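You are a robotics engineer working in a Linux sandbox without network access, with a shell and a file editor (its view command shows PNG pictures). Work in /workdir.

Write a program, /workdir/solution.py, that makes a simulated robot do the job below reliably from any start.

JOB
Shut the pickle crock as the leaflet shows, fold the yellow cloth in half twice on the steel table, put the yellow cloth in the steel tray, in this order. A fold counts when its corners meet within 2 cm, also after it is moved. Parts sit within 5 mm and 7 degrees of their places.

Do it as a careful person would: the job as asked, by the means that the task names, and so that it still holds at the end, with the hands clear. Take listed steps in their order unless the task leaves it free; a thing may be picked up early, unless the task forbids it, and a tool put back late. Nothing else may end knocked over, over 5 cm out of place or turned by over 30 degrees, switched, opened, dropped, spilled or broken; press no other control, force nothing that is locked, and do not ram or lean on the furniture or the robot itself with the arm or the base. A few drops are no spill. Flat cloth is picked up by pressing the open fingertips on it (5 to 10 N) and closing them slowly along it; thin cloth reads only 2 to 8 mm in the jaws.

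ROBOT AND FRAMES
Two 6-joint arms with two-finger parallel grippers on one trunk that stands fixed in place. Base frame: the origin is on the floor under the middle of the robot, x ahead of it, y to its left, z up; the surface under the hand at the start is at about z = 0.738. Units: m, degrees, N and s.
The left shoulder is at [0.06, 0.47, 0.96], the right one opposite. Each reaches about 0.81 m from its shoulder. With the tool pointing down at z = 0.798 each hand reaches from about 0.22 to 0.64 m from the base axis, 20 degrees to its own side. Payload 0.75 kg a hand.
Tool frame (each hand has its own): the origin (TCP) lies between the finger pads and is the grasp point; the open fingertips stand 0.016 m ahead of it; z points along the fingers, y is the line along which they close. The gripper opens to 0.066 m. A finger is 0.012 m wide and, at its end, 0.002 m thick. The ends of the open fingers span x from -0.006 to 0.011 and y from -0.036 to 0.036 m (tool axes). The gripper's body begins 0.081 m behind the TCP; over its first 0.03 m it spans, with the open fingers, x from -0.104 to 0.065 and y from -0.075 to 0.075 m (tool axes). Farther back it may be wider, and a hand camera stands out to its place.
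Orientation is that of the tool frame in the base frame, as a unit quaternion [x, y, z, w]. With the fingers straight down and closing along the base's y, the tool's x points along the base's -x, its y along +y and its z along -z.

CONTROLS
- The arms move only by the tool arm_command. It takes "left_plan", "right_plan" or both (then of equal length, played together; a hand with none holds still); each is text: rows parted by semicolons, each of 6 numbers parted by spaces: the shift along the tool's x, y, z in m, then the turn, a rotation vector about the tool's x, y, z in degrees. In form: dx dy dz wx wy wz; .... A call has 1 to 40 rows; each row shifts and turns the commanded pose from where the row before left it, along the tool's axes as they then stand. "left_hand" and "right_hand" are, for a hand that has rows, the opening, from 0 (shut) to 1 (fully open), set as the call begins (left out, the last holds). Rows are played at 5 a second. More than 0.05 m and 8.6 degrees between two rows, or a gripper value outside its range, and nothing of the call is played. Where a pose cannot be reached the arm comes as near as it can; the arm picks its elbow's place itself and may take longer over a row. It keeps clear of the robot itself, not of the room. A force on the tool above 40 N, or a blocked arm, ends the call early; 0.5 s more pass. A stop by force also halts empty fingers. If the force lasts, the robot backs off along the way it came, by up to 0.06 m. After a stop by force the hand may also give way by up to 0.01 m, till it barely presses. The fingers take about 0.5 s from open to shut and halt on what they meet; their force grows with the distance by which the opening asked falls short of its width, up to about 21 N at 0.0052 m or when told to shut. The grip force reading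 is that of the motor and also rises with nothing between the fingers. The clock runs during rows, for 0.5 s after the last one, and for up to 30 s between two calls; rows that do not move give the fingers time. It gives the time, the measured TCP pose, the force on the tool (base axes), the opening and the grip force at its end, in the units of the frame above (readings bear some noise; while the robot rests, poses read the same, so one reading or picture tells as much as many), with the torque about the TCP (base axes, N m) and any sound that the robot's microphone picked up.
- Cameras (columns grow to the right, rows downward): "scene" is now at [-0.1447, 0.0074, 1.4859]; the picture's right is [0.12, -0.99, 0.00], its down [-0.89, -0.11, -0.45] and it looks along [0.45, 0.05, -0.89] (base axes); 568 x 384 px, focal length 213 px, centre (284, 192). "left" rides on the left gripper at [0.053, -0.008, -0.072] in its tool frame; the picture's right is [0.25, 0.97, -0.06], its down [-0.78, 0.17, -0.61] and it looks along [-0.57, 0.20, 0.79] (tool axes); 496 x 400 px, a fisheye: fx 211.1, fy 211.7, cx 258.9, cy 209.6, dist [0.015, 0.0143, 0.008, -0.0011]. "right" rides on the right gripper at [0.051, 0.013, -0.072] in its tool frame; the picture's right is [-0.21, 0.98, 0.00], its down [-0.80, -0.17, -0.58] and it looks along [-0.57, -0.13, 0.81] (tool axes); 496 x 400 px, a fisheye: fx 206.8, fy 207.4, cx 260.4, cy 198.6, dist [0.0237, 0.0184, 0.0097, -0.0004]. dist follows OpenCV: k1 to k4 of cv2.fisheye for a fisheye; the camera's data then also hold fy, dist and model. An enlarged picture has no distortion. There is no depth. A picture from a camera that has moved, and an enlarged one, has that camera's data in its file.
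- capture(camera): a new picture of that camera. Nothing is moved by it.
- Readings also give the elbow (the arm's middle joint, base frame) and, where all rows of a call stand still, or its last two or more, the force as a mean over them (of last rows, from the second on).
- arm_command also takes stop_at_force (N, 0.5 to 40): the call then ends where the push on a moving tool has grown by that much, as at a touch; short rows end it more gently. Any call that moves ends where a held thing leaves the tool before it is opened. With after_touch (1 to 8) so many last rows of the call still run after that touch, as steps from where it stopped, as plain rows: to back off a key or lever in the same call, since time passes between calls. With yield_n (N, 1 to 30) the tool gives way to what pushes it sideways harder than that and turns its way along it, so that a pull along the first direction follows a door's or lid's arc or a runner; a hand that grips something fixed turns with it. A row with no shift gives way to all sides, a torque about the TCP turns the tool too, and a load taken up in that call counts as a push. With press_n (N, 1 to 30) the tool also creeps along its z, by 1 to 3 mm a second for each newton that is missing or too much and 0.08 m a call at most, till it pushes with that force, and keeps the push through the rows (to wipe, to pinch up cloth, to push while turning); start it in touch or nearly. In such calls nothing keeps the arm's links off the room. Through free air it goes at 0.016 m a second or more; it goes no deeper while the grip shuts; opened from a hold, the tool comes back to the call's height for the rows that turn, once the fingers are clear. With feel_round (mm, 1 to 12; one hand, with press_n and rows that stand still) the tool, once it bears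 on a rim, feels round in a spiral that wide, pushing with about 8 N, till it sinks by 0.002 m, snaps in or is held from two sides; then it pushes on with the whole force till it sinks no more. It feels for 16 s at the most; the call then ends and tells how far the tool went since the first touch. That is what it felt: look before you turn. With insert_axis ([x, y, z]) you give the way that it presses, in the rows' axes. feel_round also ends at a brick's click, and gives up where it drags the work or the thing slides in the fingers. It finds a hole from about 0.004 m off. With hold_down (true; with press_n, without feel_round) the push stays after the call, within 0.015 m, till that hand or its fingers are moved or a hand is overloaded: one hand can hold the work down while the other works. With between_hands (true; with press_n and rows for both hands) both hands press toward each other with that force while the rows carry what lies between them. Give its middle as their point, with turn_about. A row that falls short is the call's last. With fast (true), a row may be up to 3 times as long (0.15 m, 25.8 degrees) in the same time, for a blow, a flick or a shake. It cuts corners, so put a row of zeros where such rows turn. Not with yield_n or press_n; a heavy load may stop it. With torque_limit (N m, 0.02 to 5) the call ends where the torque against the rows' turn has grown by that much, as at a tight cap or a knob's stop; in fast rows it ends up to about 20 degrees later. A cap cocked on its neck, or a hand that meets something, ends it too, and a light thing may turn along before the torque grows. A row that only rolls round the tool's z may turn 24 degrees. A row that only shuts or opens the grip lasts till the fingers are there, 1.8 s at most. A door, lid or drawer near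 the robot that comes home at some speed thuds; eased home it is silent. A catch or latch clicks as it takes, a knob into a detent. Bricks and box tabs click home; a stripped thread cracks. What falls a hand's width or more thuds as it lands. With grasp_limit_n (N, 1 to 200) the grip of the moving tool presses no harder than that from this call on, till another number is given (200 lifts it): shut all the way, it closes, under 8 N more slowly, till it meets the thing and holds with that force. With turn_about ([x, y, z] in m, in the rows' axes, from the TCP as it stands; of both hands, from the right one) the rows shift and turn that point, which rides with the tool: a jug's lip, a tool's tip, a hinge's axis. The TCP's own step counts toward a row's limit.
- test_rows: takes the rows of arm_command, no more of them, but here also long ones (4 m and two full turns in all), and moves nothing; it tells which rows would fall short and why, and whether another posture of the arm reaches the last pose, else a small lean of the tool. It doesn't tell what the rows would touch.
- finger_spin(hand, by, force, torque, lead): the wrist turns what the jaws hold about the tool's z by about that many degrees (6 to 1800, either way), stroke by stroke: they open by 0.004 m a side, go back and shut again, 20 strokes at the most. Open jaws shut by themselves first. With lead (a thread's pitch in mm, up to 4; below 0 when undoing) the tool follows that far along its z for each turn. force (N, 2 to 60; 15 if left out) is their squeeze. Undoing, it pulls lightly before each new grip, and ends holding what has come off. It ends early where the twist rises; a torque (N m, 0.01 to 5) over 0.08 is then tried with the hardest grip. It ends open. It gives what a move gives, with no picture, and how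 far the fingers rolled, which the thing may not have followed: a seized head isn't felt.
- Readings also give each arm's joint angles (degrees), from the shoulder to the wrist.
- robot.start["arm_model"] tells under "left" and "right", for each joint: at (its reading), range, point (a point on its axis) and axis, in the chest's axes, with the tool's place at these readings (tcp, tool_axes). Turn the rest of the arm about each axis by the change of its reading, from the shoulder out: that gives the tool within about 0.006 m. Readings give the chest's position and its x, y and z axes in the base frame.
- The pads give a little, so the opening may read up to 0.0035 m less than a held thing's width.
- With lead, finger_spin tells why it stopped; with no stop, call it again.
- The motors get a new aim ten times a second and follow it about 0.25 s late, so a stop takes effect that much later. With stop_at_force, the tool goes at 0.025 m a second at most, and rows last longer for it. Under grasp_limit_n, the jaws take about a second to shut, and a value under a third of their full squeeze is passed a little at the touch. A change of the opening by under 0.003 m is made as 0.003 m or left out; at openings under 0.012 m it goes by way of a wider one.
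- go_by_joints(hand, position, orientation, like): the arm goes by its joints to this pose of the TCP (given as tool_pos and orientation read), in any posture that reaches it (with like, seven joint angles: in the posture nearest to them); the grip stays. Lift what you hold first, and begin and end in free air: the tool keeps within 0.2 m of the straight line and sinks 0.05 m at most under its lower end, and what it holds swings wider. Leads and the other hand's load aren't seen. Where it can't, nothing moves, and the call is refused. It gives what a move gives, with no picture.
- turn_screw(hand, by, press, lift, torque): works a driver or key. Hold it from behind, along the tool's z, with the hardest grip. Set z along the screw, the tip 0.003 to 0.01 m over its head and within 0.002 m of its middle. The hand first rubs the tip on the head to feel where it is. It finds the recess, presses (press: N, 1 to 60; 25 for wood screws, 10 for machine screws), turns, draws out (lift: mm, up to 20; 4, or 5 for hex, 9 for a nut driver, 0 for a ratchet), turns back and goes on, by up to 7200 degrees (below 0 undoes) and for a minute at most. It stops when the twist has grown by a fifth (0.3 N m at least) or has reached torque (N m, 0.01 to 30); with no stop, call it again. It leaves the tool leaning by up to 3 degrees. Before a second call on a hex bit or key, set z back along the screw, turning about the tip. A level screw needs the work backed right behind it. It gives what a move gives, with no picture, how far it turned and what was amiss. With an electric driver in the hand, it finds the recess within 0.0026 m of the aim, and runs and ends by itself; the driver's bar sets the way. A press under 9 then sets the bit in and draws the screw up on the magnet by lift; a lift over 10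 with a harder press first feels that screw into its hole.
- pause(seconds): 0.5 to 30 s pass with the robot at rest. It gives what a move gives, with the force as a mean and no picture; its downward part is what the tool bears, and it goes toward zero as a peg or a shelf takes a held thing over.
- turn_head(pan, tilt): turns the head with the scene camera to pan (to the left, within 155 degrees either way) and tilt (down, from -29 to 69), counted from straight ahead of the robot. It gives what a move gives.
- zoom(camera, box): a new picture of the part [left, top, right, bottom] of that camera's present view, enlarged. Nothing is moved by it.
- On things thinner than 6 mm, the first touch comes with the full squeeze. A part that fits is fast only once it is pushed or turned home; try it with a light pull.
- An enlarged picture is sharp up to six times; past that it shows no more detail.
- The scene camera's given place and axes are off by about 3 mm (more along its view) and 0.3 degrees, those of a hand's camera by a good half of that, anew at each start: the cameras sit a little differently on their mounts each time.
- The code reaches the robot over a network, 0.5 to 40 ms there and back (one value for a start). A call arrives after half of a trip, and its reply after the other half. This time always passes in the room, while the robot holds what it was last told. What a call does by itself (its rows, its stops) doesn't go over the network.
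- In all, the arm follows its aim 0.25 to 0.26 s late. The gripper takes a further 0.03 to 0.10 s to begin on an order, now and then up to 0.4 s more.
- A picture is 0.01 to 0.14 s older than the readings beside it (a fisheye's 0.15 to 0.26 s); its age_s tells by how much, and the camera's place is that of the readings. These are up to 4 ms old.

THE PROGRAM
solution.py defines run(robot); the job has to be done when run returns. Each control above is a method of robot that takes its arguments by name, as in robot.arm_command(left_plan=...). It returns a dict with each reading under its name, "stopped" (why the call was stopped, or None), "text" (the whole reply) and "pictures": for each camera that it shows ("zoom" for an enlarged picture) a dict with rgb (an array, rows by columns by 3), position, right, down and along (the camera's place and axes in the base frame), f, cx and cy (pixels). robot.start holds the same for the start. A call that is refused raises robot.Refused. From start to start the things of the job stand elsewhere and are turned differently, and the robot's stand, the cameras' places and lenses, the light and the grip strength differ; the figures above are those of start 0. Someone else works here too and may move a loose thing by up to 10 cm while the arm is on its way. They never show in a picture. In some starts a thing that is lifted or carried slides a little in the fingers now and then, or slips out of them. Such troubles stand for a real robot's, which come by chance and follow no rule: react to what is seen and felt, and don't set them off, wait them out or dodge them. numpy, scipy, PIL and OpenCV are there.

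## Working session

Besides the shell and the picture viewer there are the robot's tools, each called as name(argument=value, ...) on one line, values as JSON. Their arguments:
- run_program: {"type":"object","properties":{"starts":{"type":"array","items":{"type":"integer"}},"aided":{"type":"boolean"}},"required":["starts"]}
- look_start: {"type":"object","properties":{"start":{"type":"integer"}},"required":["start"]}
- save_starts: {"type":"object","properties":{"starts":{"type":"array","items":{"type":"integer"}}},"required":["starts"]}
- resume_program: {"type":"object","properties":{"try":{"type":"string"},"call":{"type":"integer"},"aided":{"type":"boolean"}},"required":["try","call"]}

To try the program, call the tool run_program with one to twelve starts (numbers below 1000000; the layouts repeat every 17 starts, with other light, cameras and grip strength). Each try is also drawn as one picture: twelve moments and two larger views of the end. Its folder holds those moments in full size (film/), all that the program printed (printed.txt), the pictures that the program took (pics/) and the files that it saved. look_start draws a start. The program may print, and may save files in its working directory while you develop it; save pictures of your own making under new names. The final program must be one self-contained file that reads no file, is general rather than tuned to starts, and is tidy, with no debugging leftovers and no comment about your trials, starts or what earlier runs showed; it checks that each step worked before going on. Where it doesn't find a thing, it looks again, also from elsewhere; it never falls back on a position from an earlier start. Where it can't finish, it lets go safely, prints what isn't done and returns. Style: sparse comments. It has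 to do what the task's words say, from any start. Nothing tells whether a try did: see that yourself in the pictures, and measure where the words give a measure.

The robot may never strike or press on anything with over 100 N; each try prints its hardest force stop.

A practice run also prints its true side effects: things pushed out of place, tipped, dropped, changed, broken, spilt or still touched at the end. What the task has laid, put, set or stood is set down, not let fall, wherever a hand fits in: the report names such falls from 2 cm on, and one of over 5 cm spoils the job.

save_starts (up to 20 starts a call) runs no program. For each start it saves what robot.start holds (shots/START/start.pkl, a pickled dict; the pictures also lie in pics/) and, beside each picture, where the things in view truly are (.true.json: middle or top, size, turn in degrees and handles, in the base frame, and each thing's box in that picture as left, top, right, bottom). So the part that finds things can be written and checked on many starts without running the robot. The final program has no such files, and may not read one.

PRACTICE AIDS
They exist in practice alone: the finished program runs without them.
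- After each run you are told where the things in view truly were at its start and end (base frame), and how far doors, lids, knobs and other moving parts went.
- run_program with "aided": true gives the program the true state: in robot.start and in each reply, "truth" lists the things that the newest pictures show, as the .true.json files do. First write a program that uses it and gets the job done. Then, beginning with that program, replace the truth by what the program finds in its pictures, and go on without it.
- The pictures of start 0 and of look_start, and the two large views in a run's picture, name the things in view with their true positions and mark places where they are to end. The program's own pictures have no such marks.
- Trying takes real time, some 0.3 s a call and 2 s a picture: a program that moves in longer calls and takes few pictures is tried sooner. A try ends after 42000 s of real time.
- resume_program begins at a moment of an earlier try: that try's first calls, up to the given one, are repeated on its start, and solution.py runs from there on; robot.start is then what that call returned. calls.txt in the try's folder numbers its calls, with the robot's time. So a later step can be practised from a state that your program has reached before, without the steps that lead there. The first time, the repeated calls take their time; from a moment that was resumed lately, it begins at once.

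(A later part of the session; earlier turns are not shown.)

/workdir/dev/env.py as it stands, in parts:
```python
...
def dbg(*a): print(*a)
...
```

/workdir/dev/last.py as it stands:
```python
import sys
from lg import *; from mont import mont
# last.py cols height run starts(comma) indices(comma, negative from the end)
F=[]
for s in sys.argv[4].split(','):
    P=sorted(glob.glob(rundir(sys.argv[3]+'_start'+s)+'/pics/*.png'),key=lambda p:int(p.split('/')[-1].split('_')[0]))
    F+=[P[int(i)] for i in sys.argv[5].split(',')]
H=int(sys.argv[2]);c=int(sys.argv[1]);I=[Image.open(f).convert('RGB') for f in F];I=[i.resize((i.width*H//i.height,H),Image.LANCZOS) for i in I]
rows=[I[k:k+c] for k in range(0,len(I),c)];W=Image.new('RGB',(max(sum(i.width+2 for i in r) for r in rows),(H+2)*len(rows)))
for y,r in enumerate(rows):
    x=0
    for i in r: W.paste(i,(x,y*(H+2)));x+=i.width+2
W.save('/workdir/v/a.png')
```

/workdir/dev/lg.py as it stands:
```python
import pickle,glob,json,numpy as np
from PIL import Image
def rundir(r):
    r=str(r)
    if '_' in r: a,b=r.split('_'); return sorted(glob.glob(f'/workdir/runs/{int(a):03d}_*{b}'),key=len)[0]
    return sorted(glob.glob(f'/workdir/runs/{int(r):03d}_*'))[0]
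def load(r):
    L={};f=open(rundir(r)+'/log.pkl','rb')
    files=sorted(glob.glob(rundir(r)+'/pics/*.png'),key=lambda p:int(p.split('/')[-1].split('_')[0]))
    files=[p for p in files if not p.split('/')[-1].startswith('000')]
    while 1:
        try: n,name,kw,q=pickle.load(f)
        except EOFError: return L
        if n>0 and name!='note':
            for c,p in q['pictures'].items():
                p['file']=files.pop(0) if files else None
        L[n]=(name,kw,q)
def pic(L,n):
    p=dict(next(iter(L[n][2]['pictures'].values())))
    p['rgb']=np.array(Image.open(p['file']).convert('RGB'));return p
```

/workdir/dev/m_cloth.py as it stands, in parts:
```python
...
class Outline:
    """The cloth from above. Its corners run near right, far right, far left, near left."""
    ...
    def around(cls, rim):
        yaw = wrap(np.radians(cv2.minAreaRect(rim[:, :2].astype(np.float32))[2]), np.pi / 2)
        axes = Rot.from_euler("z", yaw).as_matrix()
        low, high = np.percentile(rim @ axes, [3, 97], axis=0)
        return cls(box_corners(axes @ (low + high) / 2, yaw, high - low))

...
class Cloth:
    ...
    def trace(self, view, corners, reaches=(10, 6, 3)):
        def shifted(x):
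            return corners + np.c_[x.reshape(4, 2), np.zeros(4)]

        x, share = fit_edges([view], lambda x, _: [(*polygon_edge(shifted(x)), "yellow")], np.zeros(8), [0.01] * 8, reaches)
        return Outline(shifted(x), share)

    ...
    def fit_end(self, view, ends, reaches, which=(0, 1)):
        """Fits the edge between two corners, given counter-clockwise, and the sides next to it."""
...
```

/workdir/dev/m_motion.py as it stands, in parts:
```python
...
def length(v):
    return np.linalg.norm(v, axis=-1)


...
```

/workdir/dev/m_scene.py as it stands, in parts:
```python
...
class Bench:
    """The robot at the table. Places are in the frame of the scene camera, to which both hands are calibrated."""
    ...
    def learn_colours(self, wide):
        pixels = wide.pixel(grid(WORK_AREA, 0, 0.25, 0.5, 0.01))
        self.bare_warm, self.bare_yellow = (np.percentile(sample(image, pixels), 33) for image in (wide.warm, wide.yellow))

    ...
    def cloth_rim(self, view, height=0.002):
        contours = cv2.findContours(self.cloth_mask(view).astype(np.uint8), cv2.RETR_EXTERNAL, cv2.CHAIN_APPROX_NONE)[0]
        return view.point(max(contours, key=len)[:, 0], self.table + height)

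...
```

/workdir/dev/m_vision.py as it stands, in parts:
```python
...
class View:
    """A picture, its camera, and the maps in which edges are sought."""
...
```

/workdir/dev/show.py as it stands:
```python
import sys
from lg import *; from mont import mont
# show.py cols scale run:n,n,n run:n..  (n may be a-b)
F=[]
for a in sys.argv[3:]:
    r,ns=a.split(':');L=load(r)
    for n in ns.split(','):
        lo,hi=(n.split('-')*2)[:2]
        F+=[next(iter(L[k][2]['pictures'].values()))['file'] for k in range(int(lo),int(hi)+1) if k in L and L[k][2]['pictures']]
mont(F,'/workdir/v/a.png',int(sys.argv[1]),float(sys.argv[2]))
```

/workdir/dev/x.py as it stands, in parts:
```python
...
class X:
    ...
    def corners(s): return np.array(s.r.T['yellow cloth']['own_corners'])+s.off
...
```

```bash
cd /workdir/dev; EX='calib\|look\|press\|hang\|pinch\|end \|strip \|grasp\|rim\|row 1 (' ./dd 50 0 5 9 3 6 10 4 7 11 | cut -c1-130 | tr -s ' '
```

```text
== 0
51 FOLD1 [8 4] [5 2] [2 8 1 1] 0.51
100 lifted sp 105 [-35 -10 -54] [-4 10 -2] [ 1.9 11.9]
149 lifted sp 116 [-40 -6 -40] [-5 -3 26] [2.2 4.1]
191 lifted sp 101 [-6 10 8] [-8 1 26] [3. 4.6]
193 drawn sp 109 [-5 10 9] [-5 0 27] [3. 4.6]
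197 corners [21 0]
199 over -1 T [-35 -15 16] [ 11 -24 2] [-41 -7 23] [-43 -17 41]
205 swept -1 T [ 11 -11 20] [ 11 -24 1] [-7 3 6] [ 3 -7 2]
221 ironed -2 T [-40 2 62] [ 9 -23 1] [-4 5 5] [ 4 -6 7]
238 ironed -1 T [-39 -5 62] [ 10 -23 1] [-3 9 5] [ 7 -3 6]
241 FOLD2 [ 9 -23] [-3 9] [ 7 -3] [1 6 5 1] 0.26
275 TRAY [ 5 -17] [ 1 -2] [ 8 -8] [ 5 7 14 5] 0.24
== 5
53 FOLD1 [7 4] [3 2] [2 8 1 1] 0.51
99 lifted sp 106 [-4 12 -2] [-4 2 17] [2.7 3. ]
101 drawn sp 106 [-3 13 -2] [-3 3 17] [2.7 3. ]
105 corners [3 3]
107 over 6 T [-35 -18 15] [ 4 -4 1] [-40 -7 12] [-41 -17 31]
113 swept 6 T [ 28 -13 22] [ 3 -3 1] [-12 -6 11] [-2 -5 4]
129 ironed 5 T [-16 -3 64] [ 3 -2 1] [-7 -4 6] [ 0 -3 4]
143 ironed 6 T [-10 -18 64] [ 3 -2 1] [-7 -4 6] [ 1 -3 4]
146 FOLD2 [ 3 -2] [-7 -5] [ 1 -3] [3 4 6 1] 0.26
182 TRAY [ 2 -3] [-10 -7] [-1 -4] [ 6 8 12 5] 0.24
== 9
51 FOLD1 [9 3] [4 1] [2 6 1 1] 0.51
98 lifted sp 101 [ 2 9 -5] [ 1 15 -1] [2.8 3.5]
100 drawn sp 104 [ 1 9 -6] [ 1 15 -2] [2.8 3.5]
104 corners [ 0 -2]
106 over 6 T [-56 -12 15] [ 2 -4 1] [-55 -4 9] [-55 3 13]
112 swept 6 T [ -1 -20 24] [ 2 -3 1] [-10 -13 15] [-3 -1 19]
128 ironed 5 T [-38 1 67] [ 2 -4 1] [-13 -7 14] [ 2 0 12]
145 ironed 5 T [-34 -16 64] [ 2 -2 1] [ -2 -11 7] [4 3 5]
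148 FOLD2 [ 2 -2] [ -1 -11] [4 3] [2 5 7 1] 0.25
183 TRAY [1 1] [ -6 -12] [4 0] [ 7 14 16 5] 0.24
== 3
52 FOLD1 [3 2] [4 0] [1 6 0 0] 0.51
99 lifted sp 102 [-5 19 -3] [-2 3 25] [2.8 9.1]
149 lifted sp 101 [-4 16 2] [-3 4 31] [3.5 3.8]
198 lifted sp 107 [-4 20 4] [-2 10 33] [3.2 8. ]
== 6
53 FOLD1 [11 0] [2 0] [2 5 1 1] 0.51
96 lifted sp 93 [-4 24 -1] [-4 29 13] [ 3.7 10.2]
98 drawn sp 97 [-4 25 0] [-3 29 13] [ 3.7 10.2]
102 corners [1 5]
104 over 6 T [-46 -28 14] [ 1 -9 1] [-51 -5 13] [-51 1 27]
110 swept 6 T [ 8 -30 19] [ 1 -8 1] [-20 -7 19] [-10 -2 13]
127 ironed 5 T [-33 -25 62] [ 1 -9 1] [-16 -6 12] [-8 -2 10]
140 ironed 5 T [-30 -22 63] [ 1 -8 1] [-12 -4 9] [-7 -2 9]
143 FOLD2 [ 2 -8] [-12 -5] [-7 -3] [2 9 9 1] 0.25
180 TRAY [-7 7] [-19 -8] [-9 0] [ 7 12 15 5] 0.24
== 10
51 FOLD1 [2 3] [4 0] [2 8 1 1] 0.51
94 lifted sp 85 [-4 20 -2] [-6 23 5] [4.7 3.2]
96 drawn sp 89 [-5 19 -3] [-6 23 4] [4.6 3.1]
100 corners [ 3 -2]
102 over 5 T [-45 -32 14] [ 3 -2 1] [-49 -13 14] [-51 -9 20]
108 swept 4 T [ 20 -30 20] [3 0 1] [-21 -9 21] [-10 -5 18]
125 ironed 4 T [-24 -21 62] [ 3 -2 1] [-14 -8 16] [-6 -7 14]
142 ironed 4 T [-23 -22 63] [ 2 -1 1] [-12 -8 15] [-5 -7 12]
145 FOLD2 [ 2 -1] [-11 -9] [-4 -7] [ 3 12 15 1] 0.26
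178 TRAY [ 3 -2] [-14 -4] [-6 -6] [ 3 12 15 1] 0.23
== 4
44 STOP stopped in row 6 (right hand): the held thing left the tool; the commanded pose is now the measured one
== 7
55 FOLD1 [4 1] [2 2] [1 5 1 1] 0.51
102 lifted sp 79 [ 0 29 -1] [-10 31 5] [3.2 3.6]
104 drawn sp 76 [ 2 30 1] [-9 31 7] [3.2 3.6]
108 corners [6 1]
110 over 4 T [-47 -45 15] [-2 1 1] [-49 -18 13] [-57 -16 17]
116 swept 5 T [ 19 -47 20] [-2 1 1] [ -4 -22 18] [ 8 -15 7]
134 ironed 4 T [-31 -35 66] [-2 1 1] [ 2 -22 18] [ 7 -15 4]
146 SETBACK a pose is out of reach
177 lifted sp 75 [136 29 -37] [151 29 -53] [ 3.2 10. ]
179 drawn sp 81 [ 23 28 -157] [ 8 26 -169] [ 3.2 10. ]
183 corners [151 2]
185 over -3 T [132 -64 14] [ 17 -35 -82] [ 31 -22 -34] [ 21 -30 -51]
191 swept -3 T [179 -35 22] [ 15 -34 -106] [ 28 -13 -57] [ 17 -24 -77]
207 ironed -4 T [62 -5 68] [ -59 -32 -739] [ 52 44 -729] [ 54 5 -739]
219 STOP stopped in row 2 (left hand): the force on the tool passed its limit at 42 N (the readings are from after the stop); the 
219 SETBACK stopped in row 2 (left hand): the force on the tool passed its limit at 42 N (the readings are from after the stop); t
224 STOP ['left hand out of reach, approached as far as the arm can: row 8 (row 8: the arm is stretched; short by 0.012 m and 1.0 
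224 send:191 < move:210 < come_over:1019 < fold_second:1118 < second:1166 < persist:39 < main:1265 < run:1238 Setback('a pose is o
== 11
56 FOLD1 [-7 -6] [ 8 -4] [2 7 1 1] 0.51
102 lifted sp 99 [-8 10 -3] [-6 16 25] [8.4 2.8]
149 lifted sp 83 [-4 29 2] [ 1 37 37] [2.4 2.8]
197 lifted sp 95 [-6 31 2] [ 3 40 32] [2.8 2.2]
```

```bash
cd /workdir/dev; ./dd 50 4 | tr -s ' '| cut -c1-200; grep -h "pinch\|press" ../runs/050_start{0,11}/dbg.txt | tr -s ' ' | cut -c1-100; python - <<'E'
from lg import *
L=load('50_start4')
for n in range(36,45):
    nm,k,q=L[n]
    if 'right_tool_pos' in q: print(n,q['clock'],q['right_tool_pos'],q['right_gripper_width'],q['right_wrist_force'],q['left_gripper_width'])
E
grep -l "held thing left" ../runs/0{2,3}*/dbg.txt | wc -l; for f in ../runs/0{2,3,4}*/dbg.txt; do awk '/FOLD1/{exit} /held thing/{print FILENAME, prev, $0} /pinch /{prev=$0}' $f; done | grep -v "04[1-8]" | cut -c1-130
```

```text
== 4
25 look [558.1 -2.7] [299.8 397.9] 5.1 0.87
35 press 5 [-3.8 3. 1.1] T0.09 [-3.7 -2.5 -3.1] T0.09
42 pinch left 1.9 right 6.3
43 pinched T [545 149 3] [409 183 1] [259 22 1] [ 287 -376 1] [ 28 -396 5] [1.9 6.3]
44 STOP stopped in row 6 (right hand): the held thing left the tool; the commanded pose is now the measured one
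44 send:191 < move:210 < follow:1037 < hang_and_lay:1042 < fold_first:1055 < main:1263 < run:1238 Setback('stopped in row 6 (right hand): the held thing left the tool; the commanded pose is now the me
34 press 5 [-1.5 0.6 -2.3] T0.06 [-1.1 -1.6 -1.2] T0.03
41 pinch left 2.2 right 2.2
42 pinched T [438 109 0] [306 159 1] [260 -7 1] [ 243 -405 1] [ -14 -396 6] [2.2 2.2]
62 press 4 [-1.4 2.2 -1.8] T-0.15 [-1.6 -1.2 -1.7] T0.00
91 press 17 [ 0. -1.2 0.8] T0.11 [0.7 0.5 3.5] T-0.04
98 pinch left 1.9 right 11.9
117 press 7 [-0.8 1.5 -2.4] T0.08 [-0.8 -1.4 0.1] T0.05
140 press 13 [ 1.6 -1.7 0.8] T0.04 [0.9 2. 3.2] T0.11
147 pinch left 7.8 right 6.5
163 press 4 [-0.6 0.5 -1.8] T0.06 [-0.4 -1.7 0.2] T0.06
182 press 9 [ 2.4 -1.9 0.6] T-0.04 [0. 1.3 3.5] T-0.03
189 pinch left 3.2 right 4.6
212 press 4 [-1.1 0.9 2.3] T-0.02 [-0.4 -1.4 1.4] T-0.06
229 press 5 [-1.9 1.3 1.9] T-0.05 [-2.6 -1.3 1.4] T-0.04
254 press 8 [-3.2 -4.1 -1.3] T-0.06
265 pinch right 3.2
39 press 9 [-2.7 2.6 -3.7] T-0.04 [-2. -1.1 0. ] T-0.11
46 pinch left 2.2 right 2.4
47 pinched T [463 115 -1] [347 173 1] [245 -20 1] [ 221 -417 1] [ -43 -396 5] [2.2 2.4]
69 press 4 [-2. 3.3 -4.8] T-0.12 [-3.2 -1.5 -0.7] T-0.03
93 press 12 [-0.1 -0.5 -0.1] T-0.02 [-1. 0.6 1.8] T-0.01
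100 pinch left 8.4 right 7.6
119 press 6 [-1.2 2. -5.2] T0.04 [-1.5 -2.2 0.2] T0.01
140 press 10 [ 2.6 -1.3 -0. ] T0.01 [-0.2 1.3 1.8] T0.05
147 pinch left 6.0 right 2.8
167 press 7 [ 0.6 0.6 -5.4] T0.00 [-0.4 -0.8 0.4] T0.01
188 press 10 [ 2.7 -0.3 0.1] T0.10 [ 1.2 -1. 1.8] T0.02
195 pinch left 8.6 right 2.4
36 43.2 [0.5684, -0.1527, 0.7572] 0.0363 [2.5, 1.3, 11.2] 0.036
37 44.6 [0.5685, -0.1523, 0.757] 0.0293 [4.3, 1.6, 12.0] 0.03
38 46.1 [0.5683, -0.1521, 0.757] 0.0219 [1.4, 1.5, 11.4] 0.0241
39 47.5 [0.5674, -0.1522, 0.757] 0.0161 [-1.6, -1.0, 10.5] 0.0182
40 48.5 [0.5675, -0.1521, 0.757] 0.0104 [2.8, 1.1, 11.3] 0.0122
41 49.4 [0.5675, -0.1521, 0.757] 0.0063 [2.3, 0.8, 11.5] 0.0061
42 54.9 [0.5675, -0.1521, 0.757] 0.0063 [1.9, 0.2, 12.1] 0.0019
44 56.5 [0.5595, -0.1543, 0.8162] 0.0 [1.6, -0.5, -3.6] 0.0019
20
../runs/028_start13/dbg.txt 81 pinch left 6.4 right 2.5 82 STOP stopped in row 5 (right hand): the held thing left the tool; the c
../runs/028_start13/dbg.txt 81 pinch left 6.4 right 2.5 82 SB stopped in row 5 (right hand): the held thing left the tool;
```

```bash
cd /workdir/dev; for s in 050_start{0,5,9,6,10} 049_start{10,16}; do grep -h "FOLD2\|grasp\|rim \|TRAY" ../runs/$s/dbg.txt | tr -s ' ' | sed 's/T \[[^]]*\] \[[^]]*\]//' | tr '\n' ' '; echo; done; python last.py 5 260 50 5,6,10 -7,-5,-4,-3,-1
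```

```text
241 FOLD2 [ 9 -23] [-3 9] [ 7 -3] [1 6 5 1] 0.26 267 grasp  [ 7 -24 1] [-3 -8 10] [ 7 -5 4] [65.9 3.2] 269 rim  [ 6 -18 8] [ 4 -7 15] [ 8 -7 5] [65.9 3.2] 275 TRAY [ 5 -17] [ 1 -2] [ 8 -8] [ 5 7 14 5] 0.24 
146 FOLD2 [ 3 -2] [-7 -5] [ 1 -3] [3 4 6 1] 0.26 174 grasp  [ 2 -2 1] [-14 -4 8] [-3 -1 5] [66.1 6.1] 176 rim  [ 2 -4 1] [-10 -7 9] [-1 -4 5] [66.1 3.8] 182 TRAY [ 2 -3] [-10 -7] [-1 -4] [ 6 8 12 5] 0.24 
148 FOLD2 [ 2 -2] [ -1 -11] [4 3] [2 5 7 1] 0.25 175 grasp  [ 2 -2 1] [ -4 -11 9] [3 3 9] [65.5 6.6] 177 rim  [ 1 -3 1] [ -6 -11 12] [4 2 7] [65.5 6.6] 183 TRAY [1 1] [ -6 -12] [4 0] [ 7 14 16 5] 0.24 
143 FOLD2 [ 2 -8] [-12 -5] [-7 -3] [2 9 9 1] 0.25 172 grasp  [ 2 -9 1] [-15 -7 9] [-7 -3 8] [66. 6.5] 174 rim  [ 3 -9 1] [-16 -10 9] [-6 -3 9] [66. 6.5] 180 TRAY [-7 7] [-19 -8] [-9 0] [ 7 12 15 5] 0.24 
145 FOLD2 [ 2 -1] [-11 -9] [-4 -7] [ 3 12 15 1] 0.26 170 grasp  [ 2 -1 1] [-12 -7 15] [-5 -7 12] [65.8 12.9] 172 rim  [ 3 -2 1] [-14 -4 15] [-6 -6 12] [65.8 4.9] 178 TRAY [ 3 -2] [-14 -4] [-6 -6] [ 3 12 15 1] 0.23 
149 FOLD2 [ 4 -2] [ -3 -16] [ 0 -12] [ 2 17 15 1] 0.26 179 grasp  [ 4 -1 1] [ -6 -12 14] [ -1 -11 18] [65.9 4.6] 181 rim  [ 3 -2 1] [-8 -5 11] [-3 -5 17] [65.9 4.6] 187 TRAY [ 3 -1] [-8 -8] [ -3 -10] [ 7 22 16 5] 0.25 
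131 FOLD2 [ 6 -8] [-21 -25] [ -9 -23] [ 2 21 19 0] 0.27 158 grasp  [ 6 -8 0] [-23 -27 18] [-11 -22 21] [66. 7.8] 160 rim  [ 3 -3 0] [-15 -28 33] [-10 -23 36] [66. 3.1] 166 TRAY [2 0] [-13 -29] [ -5 -23] [19 23 22 17] 0.27 
```

View /workdir/v/a.png

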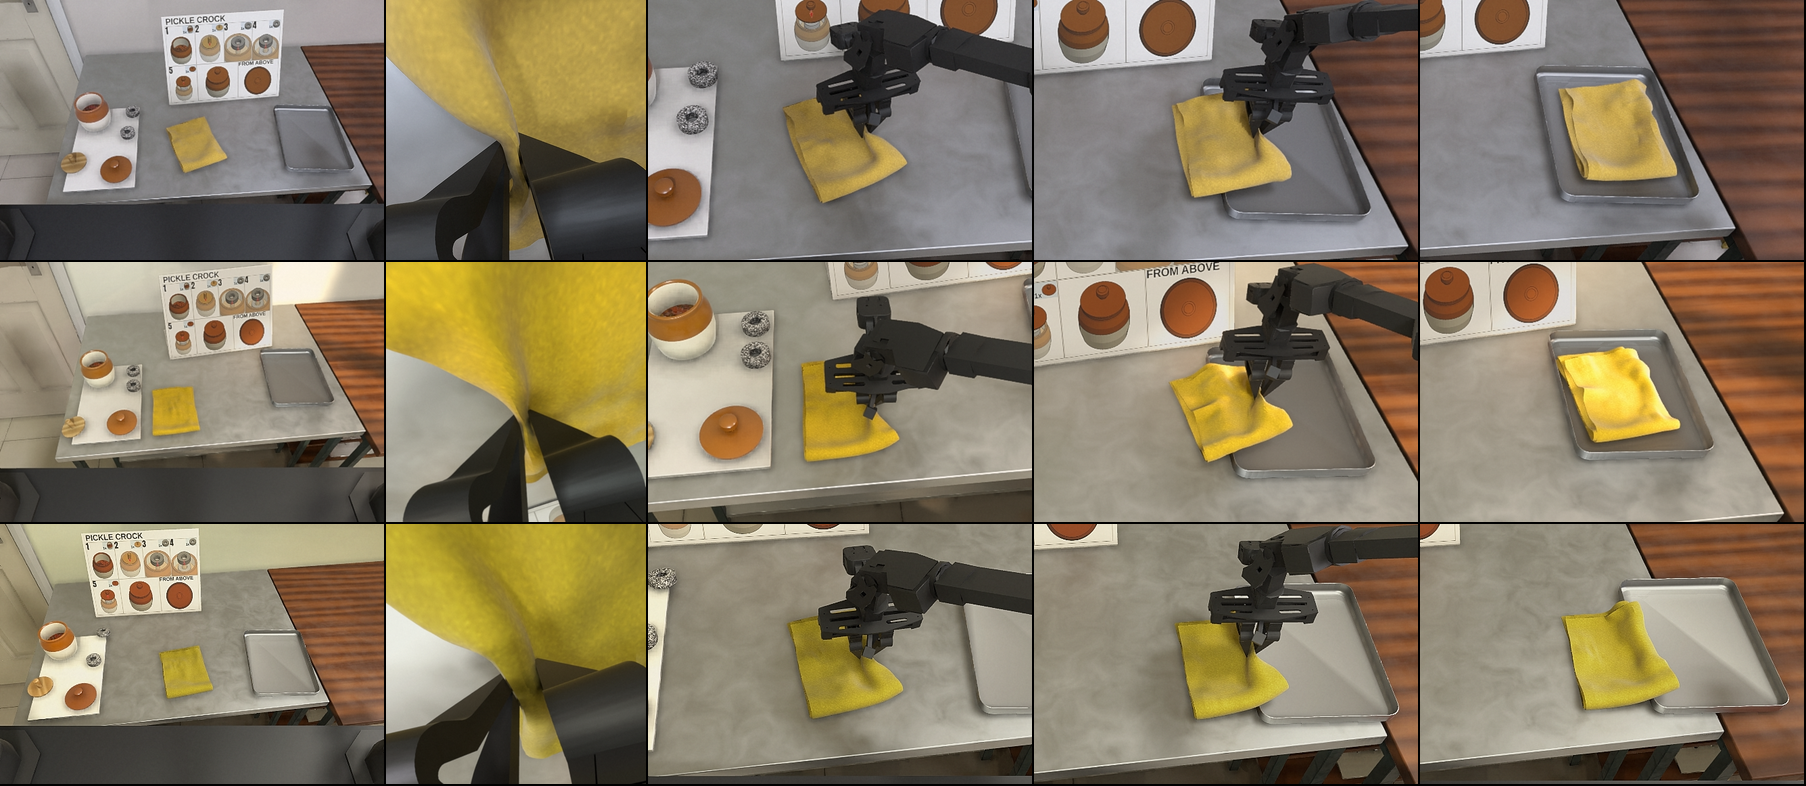

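```bash
cd /workdir/dev; grep -h "strip" ../runs/050_start{0,5,9,6}/dbg.txt | grep -v SETB| tr -s ' ' | sed 's/T \[[^]]*\]//; s/\[[^]]*\]$//' ; python show.py 5 0.7 50_start0:70,100,149,191,193 50_start3:99 50_start11:102 50_start5:99,101 50_start9:98
```

```text
55 strip  [320 154 2] [8 4 1] [ 1 -394 1] [ -4 -396 8] 
70 strip  [640 61 2] [ 4 -7 1] [-392 12 1] [-393 18 8] 
107 strip  [616 74 2] [ 4 -7 1] [-385 -4 1] [-380 1 12] 
124 strip  [642 67 2] [ 3 -8 1] [-384 8 1] [-379 12 13] 
156 strip  [604 95 1] [ 13 -17 1] [-367 -21 9] [-367 -29 26] 
170 strip  [636 78 1] [ 11 -17 1] [-369 6 10] [-370 -3 24] 
57 strip  [327 141 2] [7 4 1] [ -5 -394 1] [ -8 -396 8] 
72 strip  [609 89 4] [-1 -6 2] [-339 9 1] [-340 13 8] 
55 strip  [317 61 2] [9 3 1] [ 3 -395 1] [ -1 -396 6] 
72 strip  [643 67 2] [ 2 -3 1] [-389 -13 1] [-390 -9 7] 
57 strip  [372 139 2] [11 0 1] [ 2 -394 1] [ 0 -394 5] 
72 strip  [672 130 1] [ 2 -10 1] [-356 24 1] [-355 26 5] 
```

View /workdir/v/a.png

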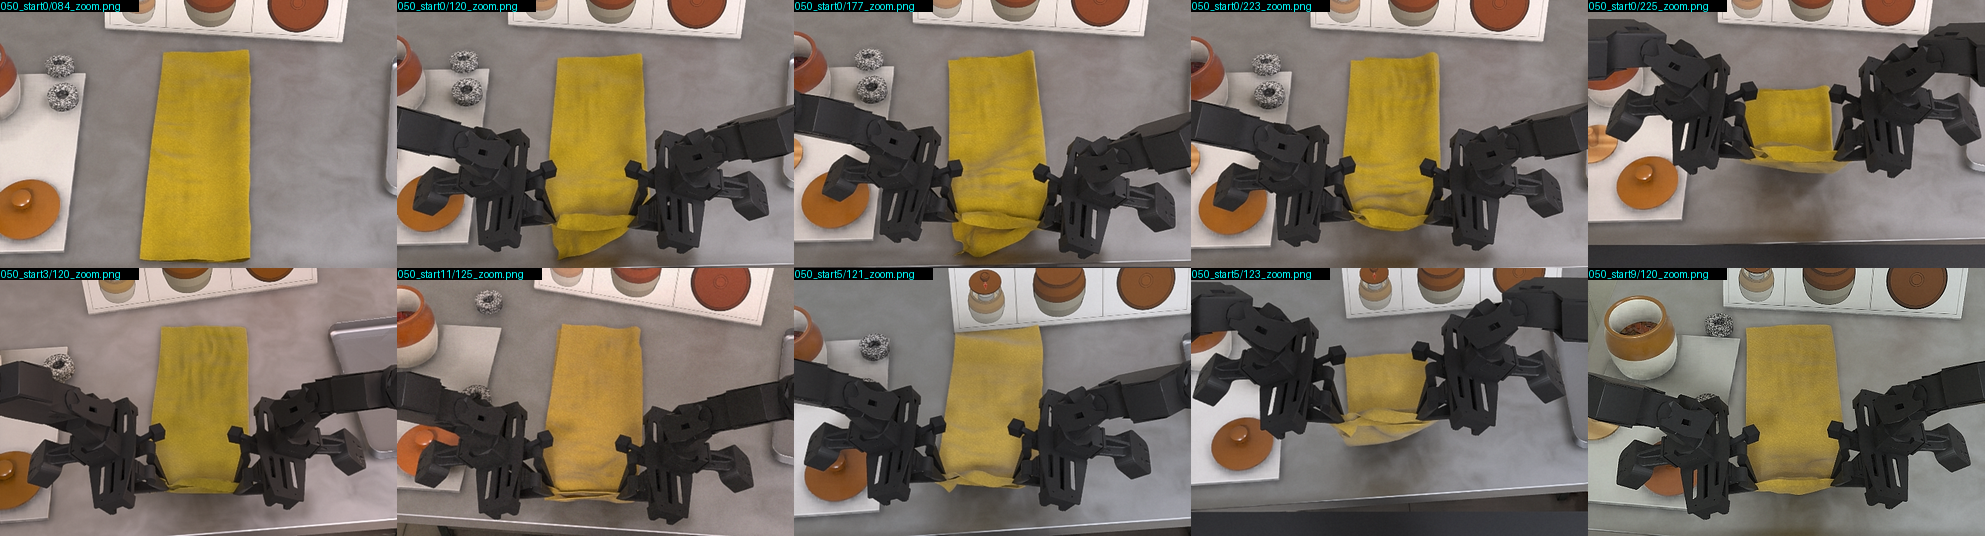

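```bash
cd /workdir/dev; cat env.py | head -40; cat lg.py
```

```text
import sys,os,time
from lg import *; from mont import mont; from survey import things
np.set_printoptions(precision=1,suppress=True,linewidth=200)
for _f in os.environ.get('MODS','m_motion m_vision m_scene').split():
    if os.path.exists(f'/workdir/dev/{_f}.py'): exec(compile(open(f'/workdir/dev/{_f}.py').read(),f'/workdir/dev/{_f}.py','exec'))
S10=[1,2,6,9,10,12,13,14,16,17,21,22]
def show(V,sets,scale=1):
    im=cv2.resize(V.rgb,None,fx=scale,fy=scale)
    for U,col in sets:
        for u in np.reshape(U,(-1,2)):
            if np.all(abs(u)<5000): cv2.circle(im,tuple((((u+.5)*scale-.5)*16).astype(int)),12,col,-1,cv2.LINE_AA,4)
    return im
def gray(a,lo,hi): return np.repeat((np.clip((a-lo)/(hi-lo),0,1)*255).astype(np.uint8)[...,None],3,2)
def dbg(*a): print(*a)
class Replay:
    """answers calls from a log, in order"""
    Refused=KeyError
    def __init__(s,r):
        s.L=load(r);s.n=0;s.start=dict(s.L[0][2]);s.start['pictures']={c:dict(p,rgb=np.array(Image.open(rundir(r)+f'/pics/000_{c}.png').convert('RGB'))) for c,p in s.start['pictures'].items()}
    def __getattr__(s,name):
        def call(**kw):
            s.n+=1;nm,k,q=s.L[s.n];assert nm==name,(s.n,nm,name)
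            return dict(q,pictures={c:pic(s.L,s.n) for c in q['pictures']})
        return call

if os.path.exists('/workdir/v/a.png'): os.remove('/workdir/v/a.png')

def calibrated(r):
    """Bench after survey, replayed; B.view(n,dist) gives the corrected hand zoom of call n"""
    R=Replay(r);B=Bench(R);B.survey();L=R.L
    def view(n,dist=.15):
        a=B.body.left if L[n][1]['camera']=='left' else B.body.right
        a.read(L[max(k for k in range(n) if 'left_tool_pos' in L[k][2])][2])
        V=View(pic(L,n),dist);V.correct(a.reading[0],a.error_basis(*a.reading)@a.errors);return V
    def true(n,name):
        for k in range(n,-1,-1):
            c=[t for t in L[k][2].get('truth') or [] if t['name']==name]
            if c: return c
    B.view,B.L,B.true=view,L,true;B.off=B.board-true(22,'crock work board')[0]['centre']-[0,0,.004]
    return B
import pickle,glob,json,numpy as np
from PIL import Image
def rundir(r):
    r=str(r)
    if '_' in r: a,b=r.split('_'); return sorted(glob.glob(f'/workdir/runs/{int(a):03d}_*{b}'),key=len)[0]
    return sorted(glob.glob(f'/workdir/runs/{int(r):03d}_*'))[0]
def load(r):
    L={};f=open(rundir(r)+'/log.pkl','rb')
    files=sorted(glob.glob(rundir(r)+'/pics/*.png'),key=lambda p:int(p.split('/')[-1].split('_')[0]))
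    files=[p for p in files if not p.split('/')[-1].startswith('000')]
    while 1:
        try: n,name,kw,q=pickle.load(f)
        except EOFError: return L
        if n>0 and name!='note':
            for c,p in q['pictures'].items():
                p['file']=files.pop(0) if files else None
        L[n]=(name,kw,q)
def pic(L,n):
    p=dict(next(iter(L[n][2]['pictures'].values())))
    p['rgb']=np.array(Image.open(p['file']).convert('RGB'));return p
```

```bash
cd /workdir/dev; cat >> env.py <<'E'

def offline(r):
    """Bench and Cloth without a robot; table height from the truth"""
    L=load(r);B=Bench.__new__(Bench);B.body=B.eyes=None;B.L=L
    B.learn_colours(View(pic(L,min(n for n in L if L[n][0]=='zoom'))))
    T={t['name']:t for n in range(8) for t in L[n][2].get('truth') or []}
    B.table=T['crock work board']['centre'][2]-.004
    return B,Cloth(B)
E
cat > a25.py <<'E'
import os;os.environ['MODS']='m_motion m_vision m_scene m_cloth'
import env;from env import *;import re
env.dbg=lambda *a:0
R=[]
for l in open('/tmp/f1.txt'):
    r=l.split()[2]
    if l[0]=='o' and int(r[:3])<32: continue
    line=[q for q in open(f'../runs/{r}/dbg.txt') if 'FOLD1' in q][0];n=int(line.split()[0]);v=[int(x) for x in re.findall(r'-?\d+',line.split('FOLD1')[1])[:4]]
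    B,c=offline(r);V=View(pic(B.L,n));rim=B.cloth_rim(V,.003);o=c.trace(V,Outline.around(rim).corners)
    W=[]
    for ij in ([2,3],[0,1]):
        e=c.fit_end(V,o.corners[ij],(10,6,3));W.append(length(e[0]-e[1])*1000)
    R.append([*v,*W,o.size[1]*1000])
    if l[0]=='B': print(r,v,np.array(R[-1][4:]))
R=np.array(R);g=(np.hypot(R[:,0],R[:,1])<=13)&(np.hypot(R[:,2],R[:,3])<=13);print(g.sum(),np.percentile(R[g,4:],[0,5,50,95,100],axis=0))
E
python a25.py
```

```text
024_start13 [3, -6, 26, -10] [150.  157.4 397.7]
025_start14 [-15, -7, 6, -7] [150.3 147.9 396.9]
027_start3 [1, -8, 25, -9] [144.1 152.6 397.8]
027_start4 [3, -2, 24, -7] [150.8 156.1 395.5]
033_start16 [15, 6, 7, 2] [157.3 155.  396.9]
033_start6 [19, -1, 2, 1] [152.8 145.4 390.8]
036_start8 [14, 1, 3, 1] [155.  154.3 392.3]
037_start12 [23, 10, 5, 5] [162.6 154.4 396.3]
039_start10 [-26, -9, 7, -11] [148.2 154.9 402.8]
039_start3 [2, -7, 21, -6] [146.7 150.9 396.4]
040_start3 [27, 3, 3, 6] [138.4 150.4 392.7]
040_start6 [2, -18, 3, 1] [148.1 145.7 389. ]
58 [[142.5 131.  389.6]
 [143.8 148.4 391.1]
 [150.4 153.8 395.4]
 [155.1 155.6 399.9]
 [155.7 156.2 400.3]]
```

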